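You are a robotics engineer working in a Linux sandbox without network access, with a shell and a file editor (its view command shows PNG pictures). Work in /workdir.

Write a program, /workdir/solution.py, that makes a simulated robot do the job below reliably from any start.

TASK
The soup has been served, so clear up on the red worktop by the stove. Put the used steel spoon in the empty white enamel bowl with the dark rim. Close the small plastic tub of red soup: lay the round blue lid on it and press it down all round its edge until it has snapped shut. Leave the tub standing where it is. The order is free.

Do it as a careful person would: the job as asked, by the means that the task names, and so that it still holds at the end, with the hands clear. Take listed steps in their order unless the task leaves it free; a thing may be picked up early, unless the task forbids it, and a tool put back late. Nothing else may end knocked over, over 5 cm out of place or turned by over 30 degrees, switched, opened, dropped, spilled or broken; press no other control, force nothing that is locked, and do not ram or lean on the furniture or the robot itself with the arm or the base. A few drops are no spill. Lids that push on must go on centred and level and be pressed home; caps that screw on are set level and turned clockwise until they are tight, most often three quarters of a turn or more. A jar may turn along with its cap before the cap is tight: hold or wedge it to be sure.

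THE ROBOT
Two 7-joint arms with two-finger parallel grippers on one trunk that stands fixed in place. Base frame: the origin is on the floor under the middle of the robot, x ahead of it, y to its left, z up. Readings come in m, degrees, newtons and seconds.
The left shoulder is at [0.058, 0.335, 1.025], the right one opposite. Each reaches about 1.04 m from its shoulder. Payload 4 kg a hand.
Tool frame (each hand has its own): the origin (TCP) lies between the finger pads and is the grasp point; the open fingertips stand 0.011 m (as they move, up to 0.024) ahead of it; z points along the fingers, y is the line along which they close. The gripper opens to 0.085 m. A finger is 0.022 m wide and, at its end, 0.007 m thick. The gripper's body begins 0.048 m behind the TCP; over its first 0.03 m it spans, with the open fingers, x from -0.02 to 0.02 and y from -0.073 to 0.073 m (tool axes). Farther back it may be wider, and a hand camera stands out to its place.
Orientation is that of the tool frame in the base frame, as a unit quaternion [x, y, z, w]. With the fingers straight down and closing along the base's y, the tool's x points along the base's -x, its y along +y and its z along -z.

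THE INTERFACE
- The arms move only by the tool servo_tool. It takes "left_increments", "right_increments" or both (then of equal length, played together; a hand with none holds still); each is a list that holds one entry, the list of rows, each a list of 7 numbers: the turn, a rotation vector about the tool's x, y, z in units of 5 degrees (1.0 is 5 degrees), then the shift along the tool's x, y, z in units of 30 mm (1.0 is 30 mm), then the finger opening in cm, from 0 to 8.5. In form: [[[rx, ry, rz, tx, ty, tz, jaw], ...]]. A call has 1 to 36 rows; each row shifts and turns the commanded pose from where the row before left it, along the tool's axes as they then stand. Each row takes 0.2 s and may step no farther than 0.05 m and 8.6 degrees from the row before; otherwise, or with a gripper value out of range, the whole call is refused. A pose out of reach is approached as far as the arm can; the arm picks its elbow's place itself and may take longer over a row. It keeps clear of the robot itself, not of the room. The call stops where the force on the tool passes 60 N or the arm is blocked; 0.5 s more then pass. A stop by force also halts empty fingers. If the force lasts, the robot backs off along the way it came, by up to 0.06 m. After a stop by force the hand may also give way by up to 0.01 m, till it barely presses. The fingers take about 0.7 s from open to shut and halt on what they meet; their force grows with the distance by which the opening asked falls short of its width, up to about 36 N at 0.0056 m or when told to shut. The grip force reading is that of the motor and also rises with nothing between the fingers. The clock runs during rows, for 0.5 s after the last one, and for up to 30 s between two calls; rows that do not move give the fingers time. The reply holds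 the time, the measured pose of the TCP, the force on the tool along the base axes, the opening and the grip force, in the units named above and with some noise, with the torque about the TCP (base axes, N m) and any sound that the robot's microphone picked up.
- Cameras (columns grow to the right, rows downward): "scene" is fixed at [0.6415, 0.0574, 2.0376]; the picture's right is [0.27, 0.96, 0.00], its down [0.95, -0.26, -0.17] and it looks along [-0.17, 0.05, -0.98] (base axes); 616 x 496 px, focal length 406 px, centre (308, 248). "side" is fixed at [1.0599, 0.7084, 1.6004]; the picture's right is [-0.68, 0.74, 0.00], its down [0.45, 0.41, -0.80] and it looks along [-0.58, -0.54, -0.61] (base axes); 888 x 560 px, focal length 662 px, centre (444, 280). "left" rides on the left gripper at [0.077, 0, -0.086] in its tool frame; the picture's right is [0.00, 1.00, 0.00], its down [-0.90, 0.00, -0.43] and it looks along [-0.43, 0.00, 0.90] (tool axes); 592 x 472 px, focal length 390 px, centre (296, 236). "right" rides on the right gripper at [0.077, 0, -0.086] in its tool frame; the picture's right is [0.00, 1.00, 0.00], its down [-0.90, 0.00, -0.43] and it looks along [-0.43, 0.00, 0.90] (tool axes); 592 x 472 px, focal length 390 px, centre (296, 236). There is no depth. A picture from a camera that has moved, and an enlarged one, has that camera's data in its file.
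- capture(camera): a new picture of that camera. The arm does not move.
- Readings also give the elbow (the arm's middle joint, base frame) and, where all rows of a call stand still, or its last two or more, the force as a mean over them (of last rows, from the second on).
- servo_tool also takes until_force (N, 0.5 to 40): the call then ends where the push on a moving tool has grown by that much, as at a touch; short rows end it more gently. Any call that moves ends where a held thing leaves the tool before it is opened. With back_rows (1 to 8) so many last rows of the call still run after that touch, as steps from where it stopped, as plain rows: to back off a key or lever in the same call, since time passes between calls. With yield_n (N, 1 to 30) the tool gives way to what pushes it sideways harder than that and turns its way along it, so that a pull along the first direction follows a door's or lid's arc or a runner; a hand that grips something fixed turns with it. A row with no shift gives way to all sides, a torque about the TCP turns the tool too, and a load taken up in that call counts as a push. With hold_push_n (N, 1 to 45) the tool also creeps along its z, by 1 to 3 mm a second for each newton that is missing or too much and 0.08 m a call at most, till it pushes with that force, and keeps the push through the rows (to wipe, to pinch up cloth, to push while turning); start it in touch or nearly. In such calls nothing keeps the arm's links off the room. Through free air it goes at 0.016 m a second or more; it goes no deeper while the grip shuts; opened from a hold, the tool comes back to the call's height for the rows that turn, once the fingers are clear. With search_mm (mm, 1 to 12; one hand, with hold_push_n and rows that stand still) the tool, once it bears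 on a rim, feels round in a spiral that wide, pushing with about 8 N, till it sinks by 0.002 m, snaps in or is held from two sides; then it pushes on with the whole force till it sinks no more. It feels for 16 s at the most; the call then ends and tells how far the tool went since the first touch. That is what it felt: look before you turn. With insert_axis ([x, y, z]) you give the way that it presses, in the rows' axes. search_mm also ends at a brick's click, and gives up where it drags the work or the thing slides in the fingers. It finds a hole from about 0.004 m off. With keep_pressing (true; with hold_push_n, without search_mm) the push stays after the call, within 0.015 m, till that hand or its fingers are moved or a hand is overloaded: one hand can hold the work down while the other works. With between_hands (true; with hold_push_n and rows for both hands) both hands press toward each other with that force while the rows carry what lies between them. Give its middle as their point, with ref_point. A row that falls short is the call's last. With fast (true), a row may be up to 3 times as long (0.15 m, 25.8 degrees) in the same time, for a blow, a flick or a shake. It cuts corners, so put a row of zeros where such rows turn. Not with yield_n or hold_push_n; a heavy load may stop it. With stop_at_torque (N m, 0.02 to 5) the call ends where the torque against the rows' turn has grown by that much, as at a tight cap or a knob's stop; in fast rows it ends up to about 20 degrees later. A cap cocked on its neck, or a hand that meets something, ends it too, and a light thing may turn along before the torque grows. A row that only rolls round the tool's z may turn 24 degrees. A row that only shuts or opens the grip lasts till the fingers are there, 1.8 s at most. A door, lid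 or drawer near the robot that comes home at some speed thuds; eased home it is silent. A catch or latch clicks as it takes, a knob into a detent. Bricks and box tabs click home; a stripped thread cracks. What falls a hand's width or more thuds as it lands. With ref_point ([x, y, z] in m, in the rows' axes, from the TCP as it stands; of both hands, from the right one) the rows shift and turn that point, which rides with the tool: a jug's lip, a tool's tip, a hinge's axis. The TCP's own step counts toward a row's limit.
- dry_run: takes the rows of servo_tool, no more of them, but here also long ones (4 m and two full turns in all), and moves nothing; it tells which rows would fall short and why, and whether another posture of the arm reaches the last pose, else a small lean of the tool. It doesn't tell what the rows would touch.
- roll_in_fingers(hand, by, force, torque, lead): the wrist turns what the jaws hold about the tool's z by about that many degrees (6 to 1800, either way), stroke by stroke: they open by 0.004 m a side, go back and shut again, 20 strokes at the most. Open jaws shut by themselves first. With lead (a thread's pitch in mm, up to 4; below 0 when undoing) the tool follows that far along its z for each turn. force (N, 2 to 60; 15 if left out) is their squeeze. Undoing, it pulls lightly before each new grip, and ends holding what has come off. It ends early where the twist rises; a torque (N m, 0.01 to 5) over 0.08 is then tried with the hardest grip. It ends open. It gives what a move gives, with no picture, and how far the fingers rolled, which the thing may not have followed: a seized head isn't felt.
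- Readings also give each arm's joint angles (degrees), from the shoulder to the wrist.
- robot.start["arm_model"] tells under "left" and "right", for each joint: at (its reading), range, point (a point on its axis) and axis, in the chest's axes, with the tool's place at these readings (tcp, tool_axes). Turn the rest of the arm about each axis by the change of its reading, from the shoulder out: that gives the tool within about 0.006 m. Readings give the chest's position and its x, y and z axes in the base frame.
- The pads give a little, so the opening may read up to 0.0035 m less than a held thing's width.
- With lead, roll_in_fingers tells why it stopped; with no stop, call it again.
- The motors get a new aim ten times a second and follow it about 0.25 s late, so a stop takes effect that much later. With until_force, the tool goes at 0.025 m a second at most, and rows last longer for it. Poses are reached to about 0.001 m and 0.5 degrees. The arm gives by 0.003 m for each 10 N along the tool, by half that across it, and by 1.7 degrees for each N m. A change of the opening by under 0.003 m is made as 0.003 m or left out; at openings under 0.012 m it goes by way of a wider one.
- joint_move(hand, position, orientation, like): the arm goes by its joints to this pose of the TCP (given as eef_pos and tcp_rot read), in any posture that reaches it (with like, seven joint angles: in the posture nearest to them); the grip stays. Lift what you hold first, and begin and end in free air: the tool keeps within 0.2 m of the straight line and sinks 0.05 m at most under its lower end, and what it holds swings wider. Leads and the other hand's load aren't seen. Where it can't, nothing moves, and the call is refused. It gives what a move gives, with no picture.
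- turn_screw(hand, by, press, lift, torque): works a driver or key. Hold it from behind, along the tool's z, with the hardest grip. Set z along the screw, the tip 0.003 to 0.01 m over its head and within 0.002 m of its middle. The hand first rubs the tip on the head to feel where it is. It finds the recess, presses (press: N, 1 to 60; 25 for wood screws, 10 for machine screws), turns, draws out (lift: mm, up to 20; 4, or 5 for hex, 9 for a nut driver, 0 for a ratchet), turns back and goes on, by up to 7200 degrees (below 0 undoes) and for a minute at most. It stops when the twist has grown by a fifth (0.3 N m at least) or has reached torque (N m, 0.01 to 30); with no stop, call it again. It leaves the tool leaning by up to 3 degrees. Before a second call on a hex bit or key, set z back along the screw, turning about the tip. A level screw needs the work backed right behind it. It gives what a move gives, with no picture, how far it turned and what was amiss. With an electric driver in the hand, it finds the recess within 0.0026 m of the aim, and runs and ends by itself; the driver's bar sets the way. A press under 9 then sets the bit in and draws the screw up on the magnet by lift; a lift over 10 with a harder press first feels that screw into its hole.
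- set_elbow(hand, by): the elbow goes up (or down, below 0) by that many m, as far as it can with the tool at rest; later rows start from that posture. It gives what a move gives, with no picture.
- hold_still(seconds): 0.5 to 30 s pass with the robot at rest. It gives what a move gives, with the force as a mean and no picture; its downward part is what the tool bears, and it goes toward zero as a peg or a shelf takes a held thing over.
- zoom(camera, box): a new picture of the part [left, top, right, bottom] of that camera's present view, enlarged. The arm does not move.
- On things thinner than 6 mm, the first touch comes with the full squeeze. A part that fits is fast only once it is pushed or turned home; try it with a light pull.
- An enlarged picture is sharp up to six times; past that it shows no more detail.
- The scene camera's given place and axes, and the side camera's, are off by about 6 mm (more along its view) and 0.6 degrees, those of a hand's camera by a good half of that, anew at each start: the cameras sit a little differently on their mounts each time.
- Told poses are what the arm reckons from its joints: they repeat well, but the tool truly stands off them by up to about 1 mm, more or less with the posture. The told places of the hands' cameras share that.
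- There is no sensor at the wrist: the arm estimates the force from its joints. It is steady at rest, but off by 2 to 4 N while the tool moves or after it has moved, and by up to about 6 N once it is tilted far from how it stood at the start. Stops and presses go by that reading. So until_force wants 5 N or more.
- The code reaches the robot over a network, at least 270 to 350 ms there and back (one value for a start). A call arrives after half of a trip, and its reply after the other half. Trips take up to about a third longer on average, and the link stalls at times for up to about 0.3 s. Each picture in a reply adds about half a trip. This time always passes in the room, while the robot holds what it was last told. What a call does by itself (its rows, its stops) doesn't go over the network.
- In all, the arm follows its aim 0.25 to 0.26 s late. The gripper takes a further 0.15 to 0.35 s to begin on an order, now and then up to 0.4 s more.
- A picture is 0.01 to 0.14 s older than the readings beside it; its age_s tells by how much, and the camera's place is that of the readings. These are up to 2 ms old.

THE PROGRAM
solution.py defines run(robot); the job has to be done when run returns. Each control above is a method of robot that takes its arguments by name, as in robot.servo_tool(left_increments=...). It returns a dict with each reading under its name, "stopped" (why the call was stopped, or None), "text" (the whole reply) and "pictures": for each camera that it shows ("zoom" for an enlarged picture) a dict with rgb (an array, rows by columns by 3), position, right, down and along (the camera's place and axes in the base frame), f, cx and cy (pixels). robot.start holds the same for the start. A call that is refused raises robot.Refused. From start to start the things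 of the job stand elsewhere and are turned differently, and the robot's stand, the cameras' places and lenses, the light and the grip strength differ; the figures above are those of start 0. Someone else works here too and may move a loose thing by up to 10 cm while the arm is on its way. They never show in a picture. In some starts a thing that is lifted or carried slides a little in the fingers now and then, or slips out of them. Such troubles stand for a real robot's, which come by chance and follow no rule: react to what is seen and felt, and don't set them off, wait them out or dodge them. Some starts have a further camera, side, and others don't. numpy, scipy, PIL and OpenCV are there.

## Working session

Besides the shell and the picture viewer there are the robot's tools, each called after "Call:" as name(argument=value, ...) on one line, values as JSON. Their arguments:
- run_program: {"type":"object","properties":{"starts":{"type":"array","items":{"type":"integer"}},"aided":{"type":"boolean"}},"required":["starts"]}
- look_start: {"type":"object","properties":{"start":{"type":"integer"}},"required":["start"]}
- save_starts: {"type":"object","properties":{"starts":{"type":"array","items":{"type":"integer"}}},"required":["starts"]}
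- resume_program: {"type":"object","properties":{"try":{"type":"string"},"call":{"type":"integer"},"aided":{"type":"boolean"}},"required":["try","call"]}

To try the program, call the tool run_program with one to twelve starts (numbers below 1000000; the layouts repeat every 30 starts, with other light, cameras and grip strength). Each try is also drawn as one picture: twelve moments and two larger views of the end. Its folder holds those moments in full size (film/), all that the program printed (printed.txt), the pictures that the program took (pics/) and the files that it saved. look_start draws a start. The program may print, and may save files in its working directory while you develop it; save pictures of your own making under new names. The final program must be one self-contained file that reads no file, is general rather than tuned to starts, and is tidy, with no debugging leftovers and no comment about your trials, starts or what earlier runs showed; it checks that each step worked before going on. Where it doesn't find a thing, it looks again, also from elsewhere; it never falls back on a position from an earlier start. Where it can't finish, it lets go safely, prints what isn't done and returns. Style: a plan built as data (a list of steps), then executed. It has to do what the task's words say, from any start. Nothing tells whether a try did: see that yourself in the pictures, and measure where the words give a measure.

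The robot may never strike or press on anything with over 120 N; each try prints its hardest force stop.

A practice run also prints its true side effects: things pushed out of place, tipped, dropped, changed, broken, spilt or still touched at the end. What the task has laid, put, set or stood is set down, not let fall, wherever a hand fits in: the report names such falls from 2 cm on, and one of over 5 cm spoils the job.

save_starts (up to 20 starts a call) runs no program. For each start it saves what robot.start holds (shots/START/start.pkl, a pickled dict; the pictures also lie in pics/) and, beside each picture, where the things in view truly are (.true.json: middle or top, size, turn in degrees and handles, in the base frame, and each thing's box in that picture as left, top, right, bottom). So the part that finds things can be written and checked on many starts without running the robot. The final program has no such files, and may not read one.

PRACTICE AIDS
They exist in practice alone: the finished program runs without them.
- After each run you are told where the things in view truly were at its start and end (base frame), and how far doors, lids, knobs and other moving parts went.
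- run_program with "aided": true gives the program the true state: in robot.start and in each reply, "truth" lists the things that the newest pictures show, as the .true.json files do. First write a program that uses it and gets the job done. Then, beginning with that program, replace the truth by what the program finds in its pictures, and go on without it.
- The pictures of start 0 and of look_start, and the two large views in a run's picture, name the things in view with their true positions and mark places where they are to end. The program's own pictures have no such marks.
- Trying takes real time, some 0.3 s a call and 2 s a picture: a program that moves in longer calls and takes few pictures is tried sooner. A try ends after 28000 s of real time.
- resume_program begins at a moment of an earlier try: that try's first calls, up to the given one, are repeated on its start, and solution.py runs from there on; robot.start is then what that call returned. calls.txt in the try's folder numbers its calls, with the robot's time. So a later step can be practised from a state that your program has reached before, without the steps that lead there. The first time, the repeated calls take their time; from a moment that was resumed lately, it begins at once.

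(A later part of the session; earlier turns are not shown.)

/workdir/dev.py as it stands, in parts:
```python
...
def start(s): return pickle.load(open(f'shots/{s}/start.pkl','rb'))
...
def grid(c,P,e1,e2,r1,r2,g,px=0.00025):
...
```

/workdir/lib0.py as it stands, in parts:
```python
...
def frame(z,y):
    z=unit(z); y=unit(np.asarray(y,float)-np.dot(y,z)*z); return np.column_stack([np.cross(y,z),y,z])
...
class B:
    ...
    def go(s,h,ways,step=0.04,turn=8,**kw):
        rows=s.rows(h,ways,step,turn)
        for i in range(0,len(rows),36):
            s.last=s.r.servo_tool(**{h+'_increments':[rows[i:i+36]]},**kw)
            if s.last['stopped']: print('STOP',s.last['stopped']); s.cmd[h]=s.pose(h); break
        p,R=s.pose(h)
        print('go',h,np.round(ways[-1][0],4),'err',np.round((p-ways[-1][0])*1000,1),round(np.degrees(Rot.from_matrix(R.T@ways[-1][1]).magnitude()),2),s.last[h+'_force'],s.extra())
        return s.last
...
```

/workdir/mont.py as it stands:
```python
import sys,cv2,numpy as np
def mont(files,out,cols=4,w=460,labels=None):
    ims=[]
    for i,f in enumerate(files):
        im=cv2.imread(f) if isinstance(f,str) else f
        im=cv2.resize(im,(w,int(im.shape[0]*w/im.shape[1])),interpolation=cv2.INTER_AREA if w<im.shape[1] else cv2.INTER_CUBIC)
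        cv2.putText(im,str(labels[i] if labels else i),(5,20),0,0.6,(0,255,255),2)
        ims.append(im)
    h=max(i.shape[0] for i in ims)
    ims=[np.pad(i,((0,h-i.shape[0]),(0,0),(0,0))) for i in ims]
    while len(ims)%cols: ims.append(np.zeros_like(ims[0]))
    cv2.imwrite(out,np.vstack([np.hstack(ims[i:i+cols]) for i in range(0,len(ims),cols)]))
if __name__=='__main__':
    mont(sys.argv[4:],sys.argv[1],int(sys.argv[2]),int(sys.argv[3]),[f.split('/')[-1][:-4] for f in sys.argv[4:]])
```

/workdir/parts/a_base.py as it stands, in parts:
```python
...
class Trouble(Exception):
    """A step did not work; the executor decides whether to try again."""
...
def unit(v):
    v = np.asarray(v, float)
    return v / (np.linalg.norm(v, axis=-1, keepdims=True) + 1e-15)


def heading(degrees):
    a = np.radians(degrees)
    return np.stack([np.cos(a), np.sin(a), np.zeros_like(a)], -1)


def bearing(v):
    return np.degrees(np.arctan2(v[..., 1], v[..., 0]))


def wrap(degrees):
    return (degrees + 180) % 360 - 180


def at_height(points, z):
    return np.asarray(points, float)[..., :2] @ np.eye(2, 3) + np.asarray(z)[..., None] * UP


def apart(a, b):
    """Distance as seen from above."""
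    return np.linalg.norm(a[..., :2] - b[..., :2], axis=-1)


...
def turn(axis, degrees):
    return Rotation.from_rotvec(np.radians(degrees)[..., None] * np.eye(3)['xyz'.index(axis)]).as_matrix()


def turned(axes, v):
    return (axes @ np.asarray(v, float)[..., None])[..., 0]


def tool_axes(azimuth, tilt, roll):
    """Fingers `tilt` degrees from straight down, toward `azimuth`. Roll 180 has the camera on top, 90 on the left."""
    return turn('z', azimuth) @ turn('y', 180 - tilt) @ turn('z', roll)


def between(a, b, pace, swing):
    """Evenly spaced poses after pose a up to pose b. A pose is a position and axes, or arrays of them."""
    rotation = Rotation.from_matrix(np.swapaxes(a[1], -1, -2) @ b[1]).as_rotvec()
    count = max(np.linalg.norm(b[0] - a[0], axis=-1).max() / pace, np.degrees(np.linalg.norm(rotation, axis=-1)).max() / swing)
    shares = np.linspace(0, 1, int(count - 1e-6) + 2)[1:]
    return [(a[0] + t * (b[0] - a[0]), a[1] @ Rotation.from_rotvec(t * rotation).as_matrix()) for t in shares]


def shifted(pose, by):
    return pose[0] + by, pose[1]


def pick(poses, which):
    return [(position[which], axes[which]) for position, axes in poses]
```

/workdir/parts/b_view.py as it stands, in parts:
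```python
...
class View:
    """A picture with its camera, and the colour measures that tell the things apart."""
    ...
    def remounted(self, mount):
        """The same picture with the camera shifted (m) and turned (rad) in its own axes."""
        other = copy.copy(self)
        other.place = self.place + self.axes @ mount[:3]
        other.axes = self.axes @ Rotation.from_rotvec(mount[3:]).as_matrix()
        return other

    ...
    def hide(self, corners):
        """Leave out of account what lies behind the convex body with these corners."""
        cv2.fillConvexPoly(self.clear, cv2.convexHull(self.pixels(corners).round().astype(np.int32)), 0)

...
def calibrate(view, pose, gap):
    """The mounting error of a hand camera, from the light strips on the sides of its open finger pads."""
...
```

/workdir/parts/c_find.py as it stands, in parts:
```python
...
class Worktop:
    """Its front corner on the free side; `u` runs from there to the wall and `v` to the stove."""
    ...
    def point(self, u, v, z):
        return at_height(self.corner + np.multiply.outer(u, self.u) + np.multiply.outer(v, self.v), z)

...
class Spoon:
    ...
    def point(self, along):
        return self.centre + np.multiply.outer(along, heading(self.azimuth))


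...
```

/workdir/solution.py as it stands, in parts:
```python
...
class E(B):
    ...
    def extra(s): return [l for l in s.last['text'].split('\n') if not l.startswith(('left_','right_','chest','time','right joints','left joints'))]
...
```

```bash
cd /workdir; cat > parts/d_arm.py <<'E'


# ---------------------------------------------------------------- the arms and the room

def tip_reach(gap):
    """How far the fingertips stand ahead of the TCP at this opening."""
    return np.sqrt(0.0571 ** 2 - (gap / 2 - 0.005) ** 2) - 0.0328


def hand_balls(gap):
    """Balls (x, y, z, radius) in the tool frame that fill out the hand, with some room to spare."""
    half, tip = gap / 2, tip_reach(gap)
    finger = [(x, half + 0.0035, tip - back, 0.004) for x in (-0.007, 0.007) for back in (0.004, 0.017, 0.03)]
    finger += [(0, half + 0.008, tip - 0.014, 0.007), (0, half + 0.010, tip - 0.03, 0.009),
               (0, half + 0.014, tip - 0.049, 0.015), (0, 0.044 + 0.15 * gap, -0.067, 0.018), (0.055, 0.03, -0.153, 0.032)]
    body = [(0, 0, z, 0.045) for z in (-0.095, -0.13, -0.17, -0.21, -0.25)]
    body += [(0, 0, -0.065, 0.028), (-0.034, 0, -0.103, 0.028), (0.045, 0, -0.105, 0.028), (0.078, 0, -0.105, 0.031)]
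    return np.r_[finger, np.multiply(finger, [1, -1, 1, 1]), body]


def carried(balls, pose):
    """Balls given in the tool frame, in the base frame."""
    centres = pose[0][..., None, :] + balls[..., :3] @ np.swapaxes(pose[1], -1, -2)
    return np.concatenate([centres, np.broadcast_to(balls[..., 3:], (*centres.shape[:-1], 1))], -1)


class Room:
    """What an arm has to keep clear of: the furniture round the worktop, upright round things and the bowl."""

    # From and to, in the worktop's u, v and height.
    FURNITURE = np.array([
        [(0.0, 0.0, 0.0), (TOP_DEPTH, TOP_WIDTH, TOP_Z)],
        [(-0.06, 0.03, 0.0), (0.0, TOP_WIDTH, 0.86)],  # drawer handles
        [(-0.04, TOP_WIDTH, 0.0), (0.7, 1.3, 0.95)],  # stove
        [(-0.12, TOP_WIDTH, 0.0), (0.0, 1.3, 0.9)],  # its knobs and door handle
        [(0.25, -0.02, 1.33), (0.7, 0.46, 2.3)],  # wall cupboard
        [(0.12, 0.43, 1.44), (0.7, 1.3, 2.3)],  # hood
        [(0.62, -1.5, 0.0), (0.8, 1.3, 2.3)],  # wall
        [(0.4, 0.015, TOP_Z), (0.7, TOP_WIDTH, 1.05)],  # the things at the back of the worktop
    ])

    def __init__(self, top, posts, bowl):
        self.top, self.posts, self.bowl = top, posts, bowl

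    def is_clear(self, balls):
        points = balls[..., :3]
        local = self.top.local(points)
        free = [np.linalg.norm(local - np.clip(local, low, high), axis=-1) for low, high in self.FURNITURE]
        for centre, (radius, foot_radius, height) in self.posts:
            over = points[..., 2] - centre[2]
            beside = apart(points, centre) - np.interp(over, (-height, 0), (foot_radius, radius))
            free.append(np.hypot(np.maximum(beside, 0), np.maximum(over, 0)))
        if self.bowl is not None:
            free.append(np.hypot(apart(points, self.bowl) - BOWL_R - 0.001, np.maximum(points[..., 2] - BOWL_Z, 0)) - 0.005)
        return (np.min(free, 0) > balls[..., 3]).all(-1)


class Chain:
    """The joints of one arm, for many postures at once (degrees, one posture to a row)."""

    def __init__(self, model, chest, chest_axes):
        self.rest, self.range = np.array(model['at']), np.array(model['range'])
        self.points = chest + np.array(model['point']) @ chest_axes
        self.axes = unit(model['axis']) @ chest_axes
        self.tcp = chest + np.array(model['tcp']) @ chest_axes
        self.tool = Rotation.from_matrix((np.array(model['tool_axes']) @ chest_axes).T).as_matrix()
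        self.shoulder = self.points[1]

    def forward(self, postures):
        """The tool's pose, and each joint's place and axis."""
        total, place, points, axes = np.eye(3)[None], self.points[:1], [], []
        for axis, angle, link in zip(self.axes, np.radians(postures - self.rest).T, np.diff([*self.points, self.tcp], axis=0)):
            cross, angle = np.cross(np.eye(3), axis), angle[:, None, None]
            total = total @ (np.eye(3) + np.sin(angle) * cross + (1 - np.cos(angle)) * cross @ cross)
            points.append(np.broadcast_to(place, (len(postures), 3)))
            axes.append(total @ axis)
            place = place + total @ link
        return (place, total @ self.tool), np.stack(points, 1), np.stack(axes, 1)

    def solve(self, postures, pose, rounds):
        """Bring the tool to the pose with the least motion of the joints, as the robot does; and whether it got there."""
        for _ in range(rounds):
            (tcp, tool), points, axes = self.forward(postures)
            miss = np.c_[pose[0] - tcp, 0.3 * Rotation.from_matrix(pose[1] @ tool.transpose(0, 2, 1)).as_rotvec()]
            effect = np.concatenate([np.cross(axes, tcp[:, None] - points), 0.3 * axes], 2)
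            step = np.degrees(turned(effect, np.linalg.solve(effect.transpose(0, 2, 1) @ effect + 1e-4 * np.eye(6), miss[..., None])[..., 0]))
            postures = postures + step * np.minimum(1, 25 / (np.abs(step).max(1, keepdims=True) + 1e-9))
        return postures, np.linalg.norm(miss, axis=1) < 0.002

    def allows(self, postures):
        spare = np.array([5, 5, 5, 3, 5, 3, 6])
        return ((postures > self.range[:, 0] + spare) & (postures < self.range[:, 1] - spare)).all(1) & (postures[:, 3] > 14)

    def postures_for(self, pose):
        """For each pose six postures (three places of the elbow, the wrist bent either way): which pose, and the posture."""
        which, elbow = grid(np.arange(len(pose[0])), [0, -40, 40]).T
        facing = -bearing(self.wrist(pose) - self.shoulder)[which]
        seeds = np.outer(facing, [1, 0, 0, 0, 0, 0, 0]) + np.outer(elbow, [-0.9, 0, 1, 0, 0, 0, 0]) + [0, 35, 0, 80, 0, 45, 0]
        postures, reached = self.solve(seeds, (pose[0][which], pose[1][which]), 25)
        postures = wrap(np.r_[postures, postures * [1, 1, 1, 1, 1, -1, 1] + [0, 0, 0, 0, 180, 0, 180]])
        good = np.tile(reached, 2) & self.allows(postures)
        return np.tile(which, 2)[good], postures[good]

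    @staticmethod
    def wrist(pose):
        return pose[0] - 0.3095 * pose[1][..., 2]

    def stretch(self, pose):
        return np.linalg.norm(self.wrist(pose) - self.shoulder, axis=-1)

    def drawn_in(self, pose, stretch):
        """The pose, moved level toward the shoulder as far as needed to have the wrist within this distance."""
        arm = self.wrist(pose) - self.shoulder
        excess = apart(arm, 0 * arm) - np.sqrt(np.maximum(stretch ** 2 - arm[..., 2] ** 2, 0.01))
        return shifted(pose, -np.maximum(excess, 0)[..., None] * unit(at_height(arm, 0)))

    def balls(self, postures, gap):
        pose, points, _ = self.forward(postures)
        limbs = [points[:, a] + share * (points[:, b] - points[:, a]) for a, b in ((1, 3), (3, 5)) for share in (0.5, 0.75, 1)]
        limbs = np.concatenate([np.stack(limbs, 1), np.full((len(postures), len(limbs), 1), 0.075)], 2)
        return np.concatenate([carried(hand_balls(gap), pose), limbs], 1)

    def follow(self, postures, stops, room, gap, load=None):
        """Simulate straight moves from the first stop through the others: the last postures, and which moves go well."""
        postures, good = postures.copy(), np.ones(len(postures), bool)
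        for a, b in zip(stops, stops[1:]):
            for position, axes in between(a, b, 0.025, 8) if good.any() else ():
                live = np.nonzero(good)[0]
                if len(live):
                    pose = position[live], axes[live]
                    postures[live], reached = self.solve(postures[live], pose, 3)
                    good[live] = reached & self.allows(postures[live]) & room.is_clear(self.balls(postures[live], gap))
                    if load is not None:
                        good[live] &= room.is_clear(carried(load[live], pose))
        return postures, good
E
cat > parts/e_spoonplan.py <<'E'


# ---------------------------------------------------------------- choosing how to take and set down the spoon

SPOON_GAP = 0.04
ENTRY_Z = 1.16

# Balls along the spoon, in its own frame: x toward the head, z up from what it lies on.
SPOON_BALLS = np.array([(s, 0, 0.001, 0.001) for s in np.arange(-0.09, 0.04, 0.004)]
                       + [(0.061, 0, 0.001, 0.001), (0.078, 0, 0.003, 0.001), (0.089, 0, 0.008, 0.001)]
                       + [(s, side * out, 0.008, 0.001) for s, out in ((0.061, 0.019), (0.08, 0.014)) for side in (-1, 1)])


def entry_above(chain, pose):
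    """A pose high over and short of this one, from which the hand can come in and to which it can swing safely."""
    return chain.drawn_in((at_height(pose[0], ENTRY_Z), pose[1]), 0.66)


def fingertip_pose(point, axes, gap=0.0):
    """The pose with these axes at which the fingertips' lowest corner rests on the point."""
    corner = np.multiply.outer(-0.007 * np.clip(20 * axes[..., 2, 0], -1, 1), [1, 0, 0]) + [0, 0, tip_reach(gap) - 0.004]
    return point + 0.004 * UP - turned(axes, corner), axes


def spoon_in_bowl(slope, roll):
    """The lowest pose of a spoon with this slope and roll whose head is in the bowl; the bowl's axis is the z axis."""
    axes = turn('y', slope) @ turn('x', roll)
    points = turned(axes, SPOON_BALLS[:, :3])
    shifts = np.arange(-0.07, 0.0, 0.001)
    radii = np.hypot(points[:, 0] + shifts[:, None], points[:, 1])
    ground = np.interp(radii, (0.04, 0.062, 0.069, 0.07, 0.086, 0.087), (0.007, 0.02, 0.05, 0.085, 0.085, 0)) + TOP_Z
    heights = (ground - points[:, 2]).max(1) + 0.004
    return np.array([shifts[heights.argmin()], 0, heights.min()]), axes


def spoon_placings(bowl, tub, top):
    """Poses in which the spoon may be let go, with the head on the bowl's floor and the handle on the rim, and their costs."""
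    azimuth, slope, roll = grid(np.arange(0, 360, 15), (36, 43, 50, 57), np.arange(-75, 76, 15)).T
    leaning = {key: spoon_in_bowl(*key) for key in set(zip(slope, roll))}
    position, axes = (np.array(part) for part in zip(*(leaning[key] for key in zip(slope, roll))))
    handle_end = bowl - 0.12 * heading(azimuth)
    free = (apart(handle_end, tub) > 0.125) & (top.local(handle_end)[:, 0] < 0.39)
    pose = at_height(bowl, 0) + turned(turn('z', azimuth), position), turn('z', azimuth) @ axes
    cost = (roll / 45) ** 2 + ((slope - 40) / 15) ** 2 + (apart(handle_end, tub) < 0.16)
    return pick([pose], free)[0], cost[free]


def spoon_grasps(spoon):
    """Poses that pinch the handle's edges, where along the handle they do, and their costs."""
    along, lean, roll = grid((-0.062, -0.04, -0.015), np.arange(-55, 56, 11), (0, 180)).T
    cost = (lean / 50) ** 2 + (along + 0.062) * 25 + 0.5 * (lean * (roll - 90) < -900)
    return fingertip_pose(spoon.point(along), tool_axes(spoon.azimuth, lean, roll)), along, cost


def held_as(grasp, spoon):
    """The spoon's pose in the tool frame."""
    back = np.swapaxes(grasp[1], -1, -2)
    return turned(back, spoon.centre - grasp[0]), back @ turn('z', spoon.azimuth)


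def approach_stops(chain, grasp):
    hover = chain.drawn_in(shifted(grasp, 0.1 * UP), 0.71)
    return [entry_above(chain, grasp), hover, shifted(grasp, 0.025 * UP), shifted(grasp, 0.006 * UP)]


def carry_stops(chain, grasp, held, placing):
    """The stops from just off the worktop to where the spoon is let go."""
    axes = placing[1] @ np.swapaxes(held[1], -1, -2)
    release = placing[0] - turned(axes, held[0]), axes
    lifted = chain.drawn_in(shifted(grasp, 0.135 * UP), 0.70)
    return [shifted(grasp, 0.015 * UP), lifted, chain.drawn_in(shifted(release, 0.11 * UP), 0.71), shifted(release, 0.02 * UP), release]


def plan_carry(chain, room, postures, grasp, held, costs, placings):
    """Of these grasps and the placings, the cheapest pair that can be carried out: which grasp, its cost and the stops."""
    g, p = grid(np.arange(len(costs)), np.arange(len(placings[1]))).T
    stops = carry_stops(chain, *pick([grasp, held], g), *pick([placings[0]], p))
    stretch = chain.stretch(stops[-1])
    swing = Rotation.from_matrix(stops[0][1] @ stops[-1][1].transpose(0, 2, 1)).magnitude()
    cost = costs[g] + placings[1][p] + (swing / 2) ** 2 + np.maximum(stretch - 0.69, 0) * 30
    order = np.argsort(cost)
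    order = order[(stretch[order] < 0.722) & (stops[-1][1][order, 2, 2] < -0.15)]
    for batch in np.array_split(order, len(order) // 400 + 1)[:25]:
        batch = batch[room.is_clear(carried(hand_balls(0.03), pick(stops, batch)[-1]))]
        if len(batch):
            load = carried(SPOON_BALLS[::3] + [0, 0, 0, 0.012], *pick([held], g[batch]))
            ends, good = chain.follow(postures[g[batch]], pick(stops[:3], batch), room, 0.016, load)
            good &= chain.follow(ends, pick(stops[2:], batch), room, 0.016, load - [0, 0, 0, 0.0125])[1]
            if good.any():
                best = batch[good.argmax()]
                return g[best], cost[best], pick(stops, best)
    return None


def plan_spoon(chain, room, spoon, placings):
    """The best way for this arm to take the spoon so that it can also set it down: cost, posture, stops, place on the handle."""
    grasp, along, cost = spoon_grasps(spoon)
    stops = approach_stops(chain, grasp)
    which, postures = chain.postures_for(stops[0])
    keep = chain.stretch(grasp)[which] < 0.722
    which, postures = which[keep], postures[keep]
    if not len(which):
        return None
    ends, good = chain.follow(postures, pick(stops, which), room, SPOON_GAP)
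    which, postures, ends = which[good], postures[good], ends[good]
    if not len(which):
        return None
    cost = (cost + np.maximum(chain.stretch(grasp) - 0.69, 0) * 30)[which] + np.abs(postures[:, 2]) / 150 + np.abs(postures[:, 4]) / 300
    grasp = pick([grasp], which)[0]
    carry = plan_carry(chain, room, ends, grasp, held_as(grasp, spoon), cost, placings)
    return carry and (carry[1], postures[carry[0]], pick(stops, which[carry[0]]), along[which[carry[0]]], carry[2])
E
cat > t_plan.py <<'E'
import sys
exec(''.join(open(f'parts/{p}.py').read() for p in('a_base','b_view','c_find','d_arm','e_spoonplan')))
import dev,time,pickle
np.set_printoptions(suppress=True,linewidth=200,precision=3)
L=pickle.load(open('tmp/layouts.pkl','rb'))
for s in range(int(sys.argv[1]),int(sys.argv[2])):
    d=dev.start(s); l=L[s]; top=Worktop(l['corner'],-45.); sp=Spoon(*l['spoon'])
    room=Room(top,[(l['lid'],LID),(l['tub'],TUB)],l['bowl'])
    print(s,'lid',top.local(l['lid'])[:2],'tub',top.local(l['tub'])[:2],'bowl',top.local(l['bowl'])[:2],'spoon',top.local(sp.centre)[:2],sp.azimuth)
    pl=spoon_placings(l['bowl'],l['tub'],top)
    for h in('left','right'):
        t=time.time(); ch=Chain(d['arm_model'][h],np.array(d['chest position']),np.array(d['chest axes']))
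        r=plan_spoon(ch,room,sp,pl)
        if r:
            z=r[2][-1][1][:,2]; z2=r[4][-1][1][:,2]
            print('    ',h,'cost %.1f s %.3f'%(r[0],r[3]),'q',np.round(r[1]),'grasp tilt %.0f az %.0f st %.3f'%(np.degrees(np.arccos(-z[2])),bearing(z),ch.stretch(r[2][-1])),'release tilt %.0f az %.0f st %.3f at %.0f'%(np.degrees(np.arccos(-z2[2])),bearing(z2),ch.stretch(r[4][-1]),bearing(r[4][-1][0]-l['bowl'])),'%.1fs'%(time.time()-t),flush=True)
        else: print('    ',h,'none %.1fs'%(time.time()-t),flush=True)
E
export OMP_NUM_THREADS=1 OPENBLAS_NUM_THREADS=1; python3 t_plan.py 0 15 > tmp/p1.txt 2>&1 & python3 t_plan.py 15 30 > tmp/p2.txt 2>&1; wait; cat tmp/p1.txt tmp/p2.txt
```

```text
0 lid [0.085 0.055] tub [0.275 0.103] bowl [0.214 0.283] spoon [0.055 0.323] 73.0
     left none 0.2s
     right none 0.3s
1 lid [0.161 0.09 ] tub [0.367 0.116] bowl [0.352 0.328] spoon [0.036 0.275] -128.0
     left cost 1.5 s -0.062 q [ 11.  26. -12.  53.  16.  98. -70.] grasp tilt 11 az 52 st 0.660 release tilt 68 az -4 st 0.688 at 57 1.4s
     right cost 1.0 s -0.062 q [ 22.  35. -35.  50.  17.  66.   4.] grasp tilt 33 az 52 st 0.668 release tilt 77 az 32 st 0.667 at 50 0.5s
2 lid [0.158 0.086] tub [0.391 0.05 ] bowl [0.308 0.266] spoon [0.084 0.314] -105.0
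     left none 0.1s
     right cost 1.7 s -0.062 q [  7.  38. -46.  50.   8.  73.  35.] grasp tilt 33 az 75 st 0.708 release tilt 77 az 32 st 0.579 at 50 0.5s
3 lid [0.151 0.089] tub [0.303 0.108] bowl [0.247 0.283] spoon [0.039 0.154] 38.0
     left cost 1.3 s -0.062 q [  6.  33. -42.  52.  -1. 106.  98.] grasp tilt 22 az -142 st 0.676 release tilt 65 az -45 st 0.685 at -45 2.5s
     right cost 2.3 s -0.062 q [ 18.  29. -31.  51.  16.  92.  -4.] grasp tilt 11 az 38 st 0.572 release tilt 46 az -2 st 0.690 at -54 1.7s
4 lid [0.132 0.086] tub [0.291 0.053] bowl [0.297 0.289] spoon [0.105 0.28 ] -80.0
     left cost 0.9 s -0.062 q [   8.   26.   -7.   52.    3.  102. -113.] grasp tilt 0 az -80 st 0.648 release tilt 51 az 20 st 0.671 at 69 2.3s
     right none 0.2s
5 lid [0.182 0.091] tub [0.354 0.055] bowl [0.33  0.327] spoon [0.079 0.33 ] 150.0
     left none 0.6s
     right none 0.2s
6 lid [0.128 0.088] tub [0.313 0.084] bowl [0.296 0.275] spoon [0.043 0.301] -4.0
     left cost 3.2 s -0.062 q [ 20.  27.   7.  54.   1.  77. -11.] grasp tilt 22 az -4 st 0.579 release tilt 54 az 3 st 0.684 at 103 1.9s
     right cost 2.8 s -0.062 q [ 57.  39.   8.  54.  46.  61. -70.] grasp tilt 55 az -4 st 0.637 release tilt 36 az 29 st 0.689 at 175 1.5s
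7 lid [0.132 0.088] tub [0.317 0.07 ] bowl [0.303 0.303] spoon [0.042 0.26 ] 57.0
     left cost 2.0 s -0.062 q [ 23.  26.   4.  54. -13. 103. 101.] grasp tilt 11 az -123 st 0.704 release tilt 68 az -41 st 0.686 at -102 2.6s
     right cost 2.4 s -0.062 q [ 11.  32. -36.  52.  11.  80.  18.] grasp tilt 22 az 57 st 0.628 release tilt 43 az -15 st 0.704 at -102 1.0s
8 lid [0.161 0.089] tub [0.367 0.15 ] bowl [0.312 0.325] spoon [0.132 0.326] 24.0
     left none 1.9s
     right none 1.1s
9 lid [0.147 0.088] tub [0.278 0.098] bowl [0.29  0.292] spoon [0.054 0.26 ] 20.0
     left cost 2.9 s -0.062 q [ 18.  26. -12.  53.   5. 102. -48.] grasp tilt 0 az 20 st 0.667 release tilt 59 az -34 st 0.686 at -101 1.3s
     right cost 2.5 s -0.062 q [ 45.  20.   1.  86.  42.  29. -53.] grasp tilt 55 az 20 st 0.455 release tilt 28 az 23 st 0.700 at 172 1.0s
10 lid [0.174 0.088] tub [0.342 0.089] bowl [0.311 0.292] spoon [0.114 0.254] 22.0
     left cost 3.8 s -0.062 q [ 34.  36. -17.  61.  65.  72. -84.] grasp tilt 55 az 22 st 0.561 release tilt 44 az -45 st 0.693 at 169 1.9s
     right cost 3.3 s -0.062 q [ 24.  32. -18.  52.  20.  65. -19.] grasp tilt 33 az 22 st 0.609 release tilt 49 az 30 st 0.666 at 149 1.5s
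11 lid [0.127 0.088] tub [0.314 0.064] bowl [0.305 0.303] spoon [0.106 0.268] -141.0
     left cost 0.9 s -0.062 q [ 18.  31. -14.  53.  38.  83. -68.] grasp tilt 33 az 39 st 0.666 release tilt 76 az -0 st 0.690 at 0 0.9s
     right none 0.3s
12 lid [0.179 0.089] tub [0.312 0.085] bowl [0.329 0.324] spoon [0.135 0.276] -51.0
     left cost 2.7 s -0.062 q [ 11.  27. -12.  52.   0.  92.  30.] grasp tilt 11 az -51 st 0.682 release tilt 61 az -2 st 0.679 at 89 1.2s
     right none 0.1s
13 lid [0.082 0.05 ] tub [0.272 0.049] bowl [0.265 0.312] spoon [0.085 0.323] 47.0
     left none 2.9s
     right cost 2.4 s -0.062 q [ 13.  30. -32.  53.  13.  78.   8.] grasp tilt 22 az 47 st 0.692 release tilt 43 az 0 st 0.698 at -87 1.4s
14 lid [0.082 0.049] tub [0.233 0.077] bowl [0.266 0.271] spoon [0.084 0.303] -121.0
     left none 0.3s
     right none 0.4s
15 lid [0.18  0.089] tub [0.365 0.109] bowl [0.355 0.314] spoon [0.131 0.331] -30.0
     left cost 3.8 s -0.062 q [14. 26. -5. 53. -0. 90. 12.] grasp tilt 11 az -30 st 0.699 release tilt 61 az -2 st 0.712 at 89 2.1s
     right none 0.2s
16 lid [0.149 0.089] tub [0.344 0.17 ] bowl [0.297 0.322] spoon [0.137 0.339] 18.0
     left none 3.3s
     right none 2.9s
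17 lid [0.141 0.087] tub [0.291 0.104] bowl [0.293 0.323] spoon [0.072 0.326] 169.0
     left cost 0.3 s -0.062 q [22. 26.  4. 52. -0. 90. -8.] grasp tilt 11 az -11 st 0.623 release tilt 47 az -0 st 0.683 at -0 2.3s
     right cost 0.8 s -0.062 q [ 44.  32.  -9.  51.  34.  81. -62.] grasp tilt 33 az -11 st 0.666 release tilt 69 az -0 st 0.566 at -0 2.1s
18 lid [0.079 0.05 ] tub [0.254 0.058] bowl [0.238 0.28 ] spoon [0.087 0.218] -147.0
     left cost 0.6 s -0.062 q [ 21.  28. -13.  53.  26.  89. -63.] grasp tilt 22 az 33 st 0.650 release tilt 58 az 15 st 0.688 at 15 2.5s
     right cost 0.6 s -0.062 q [ 21.  30. -27.  52.  17.  78. -10.] grasp tilt 22 az 33 st 0.689 release tilt 65 az 30 st 0.625 at 30 1.8s
19 lid [0.199 0.09 ] tub [0.386 0.077] bowl [0.309 0.324] spoon [0.081 0.305] 170.0
     left cost 2.7 s -0.062 q [17. 28.  3. 54.  0. 77. -4.] grasp tilt 22 az -10 st 0.719 release tilt 77 az -12 st 0.702 at 42 0.6s
     right none 0.2s
20 lid [0.083 0.053] tub [0.26  0.096] bowl [0.249 0.338] spoon [0.072 0.249] -172.0
     left cost 0.4 s -0.062 q [ 25.  26.  11.  53.  -0.  91. -24.] grasp tilt 11 az 8 st 0.680 release tilt 54 az -15 st 0.693 at -15 1.6s
     right cost 0.8 s -0.062 q [ 34.  31. -13.  53.  27.  70. -40.] grasp tilt 33 az 8 st 0.670 release tilt 69 az 15 st 0.661 at 15 1.0s
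21 lid [0.138 0.087] tub [0.281 0.151] bowl [0.289 0.322] spoon [0.109 0.261] 8.0
     left cost 3.3 s -0.062 q [ 40.  28.  18.  53.   4.  81. -34.] grasp tilt 22 az 8 st 0.606 release tilt 54 az 18 st 0.684 at 118 1.2s
     right cost 2.9 s -0.062 q [ 23.  28. -22.  52.  16.  92. -32.] grasp tilt 11 az 8 st 0.698 release tilt 50 az 26 st 0.696 at 102 1.0s
22 lid [0.169 0.087] tub [0.354 0.052] bowl [0.318 0.32 ] spoon [0.107 0.292] -166.0
     left none 0.5s
     right cost 1.5 s -0.062 q [ 26.  33. -16.  51.  22.  67. -26.] grasp tilt 33 az 14 st 0.714 release tilt 69 az 15 st 0.685 at 15 0.6s
23 lid [0.18 0.09] tub [0.358 0.081] bowl [0.361 0.344] spoon [0.066 0.344] -95.0
     left none 0.1s
     right none 0.1s
24 lid [0.134 0.087] tub [0.316 0.069] bowl [0.324 0.333] spoon [0.052 0.31 ] 43.0
     left cost 2.8 s -0.062 q [ 20.  26. -12.  53.  16.  98. -71.] grasp tilt 11 az 43 st 0.682 release tilt 61 az -28 st 0.698 at -119 1.2s
     right cost 3.1 s -0.062 q [ 18.  35. -30.  50.  16.  65.   2.] grasp tilt 33 az 43 st 0.596 release tilt 47 az -6 st 0.674 at -118 0.8s
25 lid [0.194 0.089] tub [0.366 0.115] bowl [0.342 0.322] spoon [0.197 0.332] 22.0
     left none 0.5s
     right none 0.7s
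26 lid [0.114 0.089] tub [0.324 0.155] bowl [0.263 0.324] spoon [0.065 0.3  ] -103.0
     left none 0.1s
     right none 0.3s
27 lid [0.157 0.086] tub [0.3   0.062] bowl [0.215 0.296] spoon [0.037 0.267] 35.0
     left cost 1.0 s -0.062 q [  6.  30. -38.  52.   8. 106. 107.] grasp tilt 11 az -145 st 0.674 release tilt 49 az -55 st 0.688 at -80 2.0s
     right cost 1.6 s -0.062 q [ 15.  14. -24.  96.  20.  18. -17.] grasp tilt 55 az 35 st 0.397 release tilt 19 az 30 st 0.681 at -150 0.9s
28 lid [0.083 0.056] tub [0.24  0.068] bowl [0.233 0.291] spoon [0.027 0.272] -138.0
     left cost 0.7 s -0.062 q [ 17.  28. -13.  53.  26.  91. -67.] grasp tilt 22 az 42 st 0.663 release tilt 65 az -0 st 0.685 at -0 1.3s
     right cost 0.9 s -0.062 q [ 22.  34. -29.  52.  17.  65.  -3.] grasp tilt 33 az 42 st 0.677 release tilt 69 az 45 st 0.646 at 45 0.6s
29 lid [0.194 0.087] tub [0.323 0.162] bowl [0.344 0.322] spoon [0.157 0.255] -137.0
     left none 0.3s
     right none 0.4s
```

```bash
cd /workdir; cat > parts/f_motion.py <<'E'


# ---------------------------------------------------------------- moving and looking

class Arm:
    """One arm of the robot: its readings, the pose it was last told to hold, and its moves."""

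    def __init__(self, robot, side):
        self.robot, self.side, self.reply = robot, side, robot.start
        self.chain = Chain(robot.start['arm_model'][side], np.array(robot.start['chest position']), np.array(robot.start['chest axes']))
        self.rest = np.array([0.3, 0.48 if side == 'left' else -0.48, 1.2]), tool_axes(0, 20, 180)
        self.aim, self.jaw, self.resting = self.pose, OPEN, False
        self.mount = calibrate(View(robot.start['pictures'][side]), self.pose, self.gap)

    @property
    def pose(self):
        return np.array(self.reply[self.side + '_eef_pos']), Rotation.from_quat(self.reply[self.side + '_tcp_rot']).as_matrix()

    @property
    def posture(self):
        return np.array(self.reply[self.side + '_joint angles'])

    @property
    def gap(self):
        return self.reply[self.side + '_finger_gap']

    def play(self, poses, **options):
        """One row for each pose. Tells why the robot stopped short, if it did."""
        self.resting = False
        for first in range(0, len(poses), 36):
            rows = []
            for position, axes in poses[first:first + 36]:
                rotation = Rotation.from_matrix(self.aim[1].T @ axes).as_rotvec()
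                rows.append([*(np.degrees(rotation) / 5).tolist(), *((position - self.aim[0]) @ self.aim[1] / 0.03).tolist(), float(100 * self.jaw)])
                self.aim = position, axes
            self.reply = self.robot.servo_tool(**{self.side + '_increments': [rows]}, **options)
            if self.reply['stopped']:
                self.aim = self.pose
                return self.reply['stopped']
        return None

    def move(self, *stops, pace=0.03, swing=7):
        """Go straight from stop to stop, by at most `pace` (m) and `swing` (degrees) a row."""
        stopped = self.play([pose for a, b in zip((self.aim, *stops), stops) for pose in between(a, b, pace, swing)])
        if stopped:
            raise Trouble(f'the {self.side} hand stopped: {stopped}')
        if np.linalg.norm(self.pose[0] - self.aim[0]) > 0.015:
            self.aim = self.pose
            raise Trouble(f'the {self.side} hand fell short')

    def settle(self, pose, pace=0.01):
        """Move to the pose, and make up for what the arm misses it by."""
        self.move(pose, pace=pace)
        self.move(shifted(pose, pose[0] - self.pose[0]))

    def feel(self, pose, force, pace=0.002):
        """Go slowly toward the pose until the hand meets this force; tells whether it did."""
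        start = self.aim[0]
        stopped = self.play(between(self.aim, pose, pace, 3), until_force=force)
        if stopped and 'as much as was asked' not in stopped:
            raise Trouble(f'the {self.side} hand stopped: {stopped}')
        if stopped:
            way = unit(pose[0] - start)
            self.aim = start + way * ((self.pose[0] - start) @ way), pose[1]
        return bool(stopped)

    def set_jaws(self, opening):
        if opening != self.jaw:
            self.jaw = opening
            self.play([self.aim])

    def swing(self, pose, posture, room):
        """Go by the joints to a pose in free air, by way of the rest pose if the direct way isn't clear."""
        if self.try_swing(pose, posture, room):
            return
        self.park(room)
        if not self.try_swing(pose, posture, room):
            raise Trouble(f'the {self.side} arm finds no clear way')

    def try_swing(self, pose, posture, room):
        if not room.is_clear(self.chain.balls(np.linspace(self.posture, posture, 30)[1:], self.jaw) + [0, 0, 0, 0.015]).all():
            return False
        try:
            self.reply = self.robot.joint_move(hand=self.side, position=pose[0].tolist(), like=posture.tolist(),
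                                               orientation=Rotation.from_matrix(pose[1]).as_quat().tolist())
        except self.robot.Refused:
            return False
        self.aim, self.resting = pose, False
        if self.reply['stopped']:
            self.aim = self.pose
            raise Trouble(f'the {self.side} arm stopped: {self.reply["stopped"]}')
        return True

    def park(self, room):
        if not self.resting:
            postures = self.chain.postures_for(pick([self.rest], None)[0])[1]
            nearest = np.argsort(np.abs(postures - self.posture).sum(1) + 3 * np.abs(postures[:, 2]))
            self.resting = any(self.try_swing(self.rest, posture, room) for posture in postures[nearest])
        if not self.resting:
            raise Trouble(f'the {self.side} arm cannot get out of the way')

    def look(self):
        """A picture from the hand's camera, corrected for its mounting, with the fingers blanked out."""
        view = View(self.robot.capture(camera=self.side)['pictures'][self.side])
        if self.mount is None and self.gap > OPEN - 0.001:
            self.mount = calibrate(view, self.pose, self.gap)
        if self.mount is not None:
            view = view.remounted(self.mount)
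        half, tip = self.gap / 2, tip_reach(self.gap)
        pad = grid((-0.012, 0.012), (half - 0.0005, half + 0.0075), (tip, tip - 0.038))
        back = grid((-0.008, 0.008), (half + 0.006, half + 0.0145), (tip - 0.006, tip - 0.04))
        knuckle = np.r_[grid((-0.015, 0.015), (half + 0.001, half + 0.025), [tip - 0.037]), grid((-0.02, 0.02), (0.008, 0.08), [-0.06])]
        for part in (pad, back, knuckle):
            for side in (-1, 1):
                view.hide(self.pose[0] + turned(self.pose[1], part * [1, side, 1]))
        return view

    def plan(self, room, stops, gap, costs):
        """Of several ways (arrays of stops), the cheapest that the arm can follow: its number and first posture."""
        which, postures = self.chain.postures_for(stops[0])
        good = self.chain.follow(postures, pick(stops, which), room, gap)[1] if len(which) else []
        if not np.any(good):
            raise Trouble(f'the {self.side} arm cannot reach there')
        cost = costs[which] + np.abs(postures[:, 2]) / 150 + np.abs(postures - self.posture).sum(1) / 1000
        best = np.where(good, cost, np.inf).argmin()
        return which[best], postures[best]
E
cat > build.sh <<'E'
#!/bin/bash
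# build.sh extra.py ... : concatenates the parts and the extras
cd /workdir; cat parts/*.py "$@" > solution.py; python3 -m py_compile solution.py
E
chmod +x build.sh
cat > x1.py <<'E'

def truth(robot,tag):
    T={t['name']:t for t in robot.capture(camera='scene')['truth']}
    t=T.get('spoon'); print(tag,t and (t['centre'],t['yaw'],t['tilt'],t['foot_top_z'])); return T
def run(robot):
    np.set_printoptions(suppress=True,precision=4)
    arm=Arm(robot,'left'); T=truth(robot,'start')
    top=Worktop(np.array([0.497,-0.018,0.91]),-45.)
    room=Room(top,[],at_height(T['enamel bowl']['centre'],BOWL_Z))
    def drag(s,zc,axes,jaw,ways,first=False):
        T=truth(robot,'before'); sp=Spoon(at_height(T['spoon']['centre'],TOP_Z),T['spoon']['yaw'])
        if callable(axes): axes=axes(sp)
        pose=fingertip_pose(sp.point(s)+zc*UP,axes,jaw)
        stops=[entry_above(arm.chain,pose),shifted(pose,0.02*UP)]
        k,q=arm.plan(room,pick(stops,None),jaw,np.zeros(1))
        arm.set_jaws(jaw); arm.swing(stops[0],q,room); arm.move(stops[1])
        t=arm.feel(shifted(pose,-0.008*UP),5); print('touch',t,(arm.pose[0]-pose[0])*1000,arm.reply['left_force'])
        base=shifted(arm.aim,-0.004*UP); arm.move(base); print(arm.reply['left_force']); arm.look()
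        for d,a in ways:
            c=sp.point(s); Rz=turn('z',a)
            arm.move((at_height(c,0)+Rz@(base[0]-at_height(c,0))+d,Rz@base[1]),pace=0.006,swing=3); print(arm.reply['left_force'],(arm.pose[0]-arm.aim[0])*1000)
            truth(robot,'dragged %s %s'%(d,a))
        arm.move(shifted(arm.aim,0.05*UP),pace=0.01); truth(robot,'lifted'); arm.move(entry_above(arm.chain,arm.aim))
    drag(-0.02,0.0025,lambda sp:tool_axes(sp.azimuth-90,25,180),0.06,[(np.array([-0.04,-0.04,0]),0),(np.array([-0.06,-0.06,0]),-30)])
    drag(-0.06,0.0025,tool_axes(-15,25,180),0.0,[(np.array([0.02,-0.02,0]),0),(np.array([0.04,-0.04,0]),0)])
    drag(0.061,0.002,tool_axes(-15,25,180),0.0,[(np.array([-0.03,-0.02,0]),0),(np.array([-0.07,-0.05,0]),0)])
E
./build.sh x1.py
```

```text
(no output)
```

Call:
run_program(starts=[0], aided=true)

```text
start 0: the program ran to its end; ended at 73 s after 42 calls; force stops 0; side effects: none; picture: runs/017_start0/film.png
truly, at the start (base frame, m): spoon middle [0.765, 0.171, 0.914], turned 73.0 degrees; enamel bowl middle [0.849, 0.031, 0.953], turned -49.0 degrees; soup tub middle [0.765, -0.14, 0.945], turned -85.0 degrees; soup tub lid middle [0.597, -0.039, 0.915], turned -135.0 degrees
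truly, at the end (base frame, m): spoon middle [0.802, 0.13, 0.914], turned 57.0 degrees; enamel bowl middle [0.849, 0.031, 0.953], turned -49.0 degrees; soup tub middle [0.765, -0.14, 0.945], turned -85.0 degrees; soup tub lid middle [0.597, -0.039, 0.915], turned -135.0 degrees; stove-side top drawer middle [0.796, -0.014, 0.768], slid to 0.0 (shut 0.0, open 0.41); shaker cap middle [0.841, -0.29, 1.04], turned -135.0 degrees
truly, parts that move: front right burner knob turns from 0 (shut) to 170 (open) degrees: 0 at the start, 0 to 0 on the way, 0 at the end; stove-side top drawer slides from 0 (shut) to 410 (open) mm: 0 at the start, 0 to 0 on the way, 0 at the end; back right burner knob turns from 0 (shut) to 170 (open) degrees: 0 at the start, 0 to 0 on the way, 0 at the end; stove-side second drawer slides from 0 (shut) to 410 (open) mm: 0 at the start, 0 to 0 on the way, 0 at the end
start ([0.765, 0.171, 0.914], 73.0, 0, [0.91, 0.919])
before ([0.765, 0.171, 0.914], 73.0, 0, [0.91, 0.919])
touch True [ 0.4553 -0.6152  1.5674] [-0.4, 0.0, 3.5]
[-1.5, 0.4, 6.7]
[1.2, 2.7, 5.8] [ 1.1553 -0.1152  3.9   ]
dragged [-0.04 -0.04  0.  ] 0 ([0.726, 0.132, 0.914], 72.0, 0, [0.91, 0.919])
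[0.7, 1.8, 4.0] [ 1.3104 -0.327   3.1   ]
dragged [-0.06 -0.06  0.  ] -30 ([0.71, 0.117, 0.914], 55.0, 0, [0.91, 0.919])
lifted ([0.709, 0.117, 0.914], 55.0, 0, [0.91, 0.919])
before ([0.709, 0.117, 0.914], 55.0, 0, [0.91, 0.919])
touch True [-0.1161 -0.0053  1.1424] [-1.3, 2.1, 3.6]
[-2.5, 2.4, 7.8]
[-0.4, 2.6, 6.7] [0.3839 0.9947 3.8   ]
dragged [ 0.02 -0.02  0.  ] 0 ([0.726, 0.1, 0.914], 59.0, 0, [0.91, 0.919])
[-1.6, 1.9, 6.5] [0.5839 1.0947 3.9   ]
dragged [ 0.04 -0.04  0.  ] 0 ([0.744, 0.082, 0.914], 62.0, 0, [0.91, 0.919])
lifted ([0.743, 0.082, 0.914], 62.0, 0, [0.91, 0.919])
before ([0.743, 0.082, 0.914], 62.0, 0, [0.91, 0.919])
touch True [-0.1685 -0.0143 -1.1576] [-1.4, 1.1, 1.6]
[-2.7, 1.3, 4.9]
[3.3, 2.9, 6.2] [2.2315 1.7857 3.8   ]
dragged [-0.03 -0.02  0.  ] 0 ([0.802, 0.13, 0.914], 57.0, 0, [0.91, 0.919])
[2.3, 3.7, 7.5] [2.9315 1.4857 4.    ]
dragged [-0.07 -0.05  0.  ] 0 ([0.802, 0.13, 0.914], 57.0, 0, [0.91, 0.919])
lifted ([0.802, 0.13, 0.914], 57.0, 0, [0.91, 0.919])
```

```bash
cd /workdir; cat > t_plan2.py <<'E'
import sys
exec(''.join(open(f'parts/{p}.py').read() for p in('a_base','b_view','c_find','d_arm','e_spoonplan')))
import dev,time,pickle
L=pickle.load(open('tmp/layouts.pkl','rb'))
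for s in map(int,sys.argv[1:]):
    d=dev.start(s); l=L[s]; top=Worktop(l['corner'],-45.)
    room=Room(top,[(l['lid'],LID),(l['tub'],TUB)],l['bowl'])
    pl=spoon_placings(l['bowl'],l['tub'],top)
    for uv in((0.05,0.24),):
      for h in('left','right'):
        ch=Chain(d['arm_model'][h],np.array(d['chest position']),np.array(d['chest axes'])); o=''
        for yaw in range(-180,180,30):
            r=plan_spoon(ch,room,Spoon(top.point(*uv,TOP_Z),yaw),pl)
            o+=' %4d:%s'%(yaw,'%.1f'%r[0] if r else '---')
        print(s,uv,h[0],o,flush=True)
E
export OMP_NUM_THREADS=1 OPENBLAS_NUM_THREADS=1; python3 t_plan2.py 0 5 8 14 16 > tmp/p1.txt 2>&1 & python3 t_plan2.py 19 23 25 26 29 > tmp/p2.txt 2>&1; wait; cat tmp/p1.txt tmp/p2.txt
```

```text
0 (0.05, 0.24) l  -180:0.4 -150:0.6 -120:0.9  -90:1.2  -60:1.3  -30:2.9    0:2.3   30:2.1   60:1.6   90:0.8  120:0.5  150:---
0 (0.05, 0.24) r  -180:1.5 -150:0.9 -120:1.3  -90:---  -60:---  -30:---    0:2.1   30:2.5   60:2.9   90:---  120:---  150:---
5 (0.05, 0.24) l  -180:3.9 -150:4.1 -120:---  -90:3.6  -60:3.3  -30:3.7    0:3.8   30:3.7   60:4.4   90:---  120:4.5  150:4.1
5 (0.05, 0.24) r  -180:--- -150:--- -120:---  -90:---  -60:---  -30:4.4    0:3.4   30:3.8   60:4.3   90:---  120:---  150:---
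8 (0.05, 0.24) l  -180:0.8 -150:0.9 -120:1.0  -90:1.2  -60:1.7  -30:1.9    0:2.6   30:2.8   60:2.0   90:1.6  120:1.2  150:0.9
8 (0.05, 0.24) r  -180:0.8 -150:0.8 -120:1.0  -90:1.4  -60:---  -30:2.7    0:2.4   30:2.9   60:3.6   90:5.6  120:---  150:1.4
14 (0.05, 0.24) l  -180:0.5 -150:0.7 -120:0.9  -90:1.3  -60:1.7  -30:2.0    0:2.1   30:1.5   60:1.1   90:0.8  120:0.6  150:0.4
14 (0.05, 0.24) r  -180:0.8 -150:0.8 -120:0.9  -90:1.5  -60:---  -30:2.1    0:2.2   30:2.2   60:1.9   90:1.8  120:---  150:1.5
16 (0.05, 0.24) l  -180:0.6 -150:0.7 -120:0.8  -90:1.2  -60:1.6  -30:1.9    0:2.5   30:2.3   60:1.5   90:1.2  120:0.8  150:0.6
16 (0.05, 0.24) r  -180:0.5 -150:0.6 -120:0.8  -90:1.2  -60:1.8  -30:1.7    0:2.0   30:2.8   60:3.0   90:1.8  120:1.6  150:0.6
19 (0.05, 0.24) l  -180:1.9 -150:2.0 -120:2.6  -90:2.5  -60:2.6  -30:2.9    0:3.3   30:3.3   60:3.6   90:3.0  120:2.3  150:2.0
19 (0.05, 0.24) r  -180:2.6 -150:1.9 -120:2.4  -90:---  -60:---  -30:4.5    0:3.1   30:3.5   60:4.0   90:---  120:---  150:---
23 (0.05, 0.24) l  -180:3.4 -150:3.4 -120:3.3  -90:3.2  -60:3.5  -30:3.8    0:4.2   30:4.2   60:4.4   90:4.3  120:3.8  150:3.5
23 (0.05, 0.24) r  -180:2.8 -150:2.4 -120:2.6  -90:---  -60:---  -30:3.4    0:3.7   30:4.0   60:4.4   90:5.5  120:---  150:---
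25 (0.05, 0.24) l  -180:2.3 -150:2.4 -120:2.6  -90:2.5  -60:2.8  -30:3.1    0:3.8   30:4.3   60:4.0   90:3.1  120:2.7  150:2.4
25 (0.05, 0.24) r  -180:0.9 -150:1.0 -120:1.2  -90:1.8  -60:---  -30:3.0    0:3.1   30:3.7   60:4.2   90:6.5  120:---  150:1.9
26 (0.05, 0.24) l  -180:0.6 -150:0.8 -120:0.9  -90:1.3  -60:1.7  -30:2.1    0:2.6   30:2.7   60:1.3   90:0.8  120:0.7  150:0.5
26 (0.05, 0.24) r  -180:0.8 -150:0.8 -120:0.9  -90:1.5  -60:---  -30:2.5    0:2.2   30:2.6   60:3.2   90:4.1  120:---  150:1.5
29 (0.05, 0.24) l  -180:3.1 -150:3.2 -120:3.2  -90:3.0  -60:3.0  -30:3.4    0:4.0   30:4.8   60:4.6   90:4.2  120:3.7  150:3.3
29 (0.05, 0.24) r  -180:--- -150:--- -120:---  -90:---  -60:---  -30:6.0    0:4.0   30:4.6   60:5.1   90:---  120:---  150:---
```

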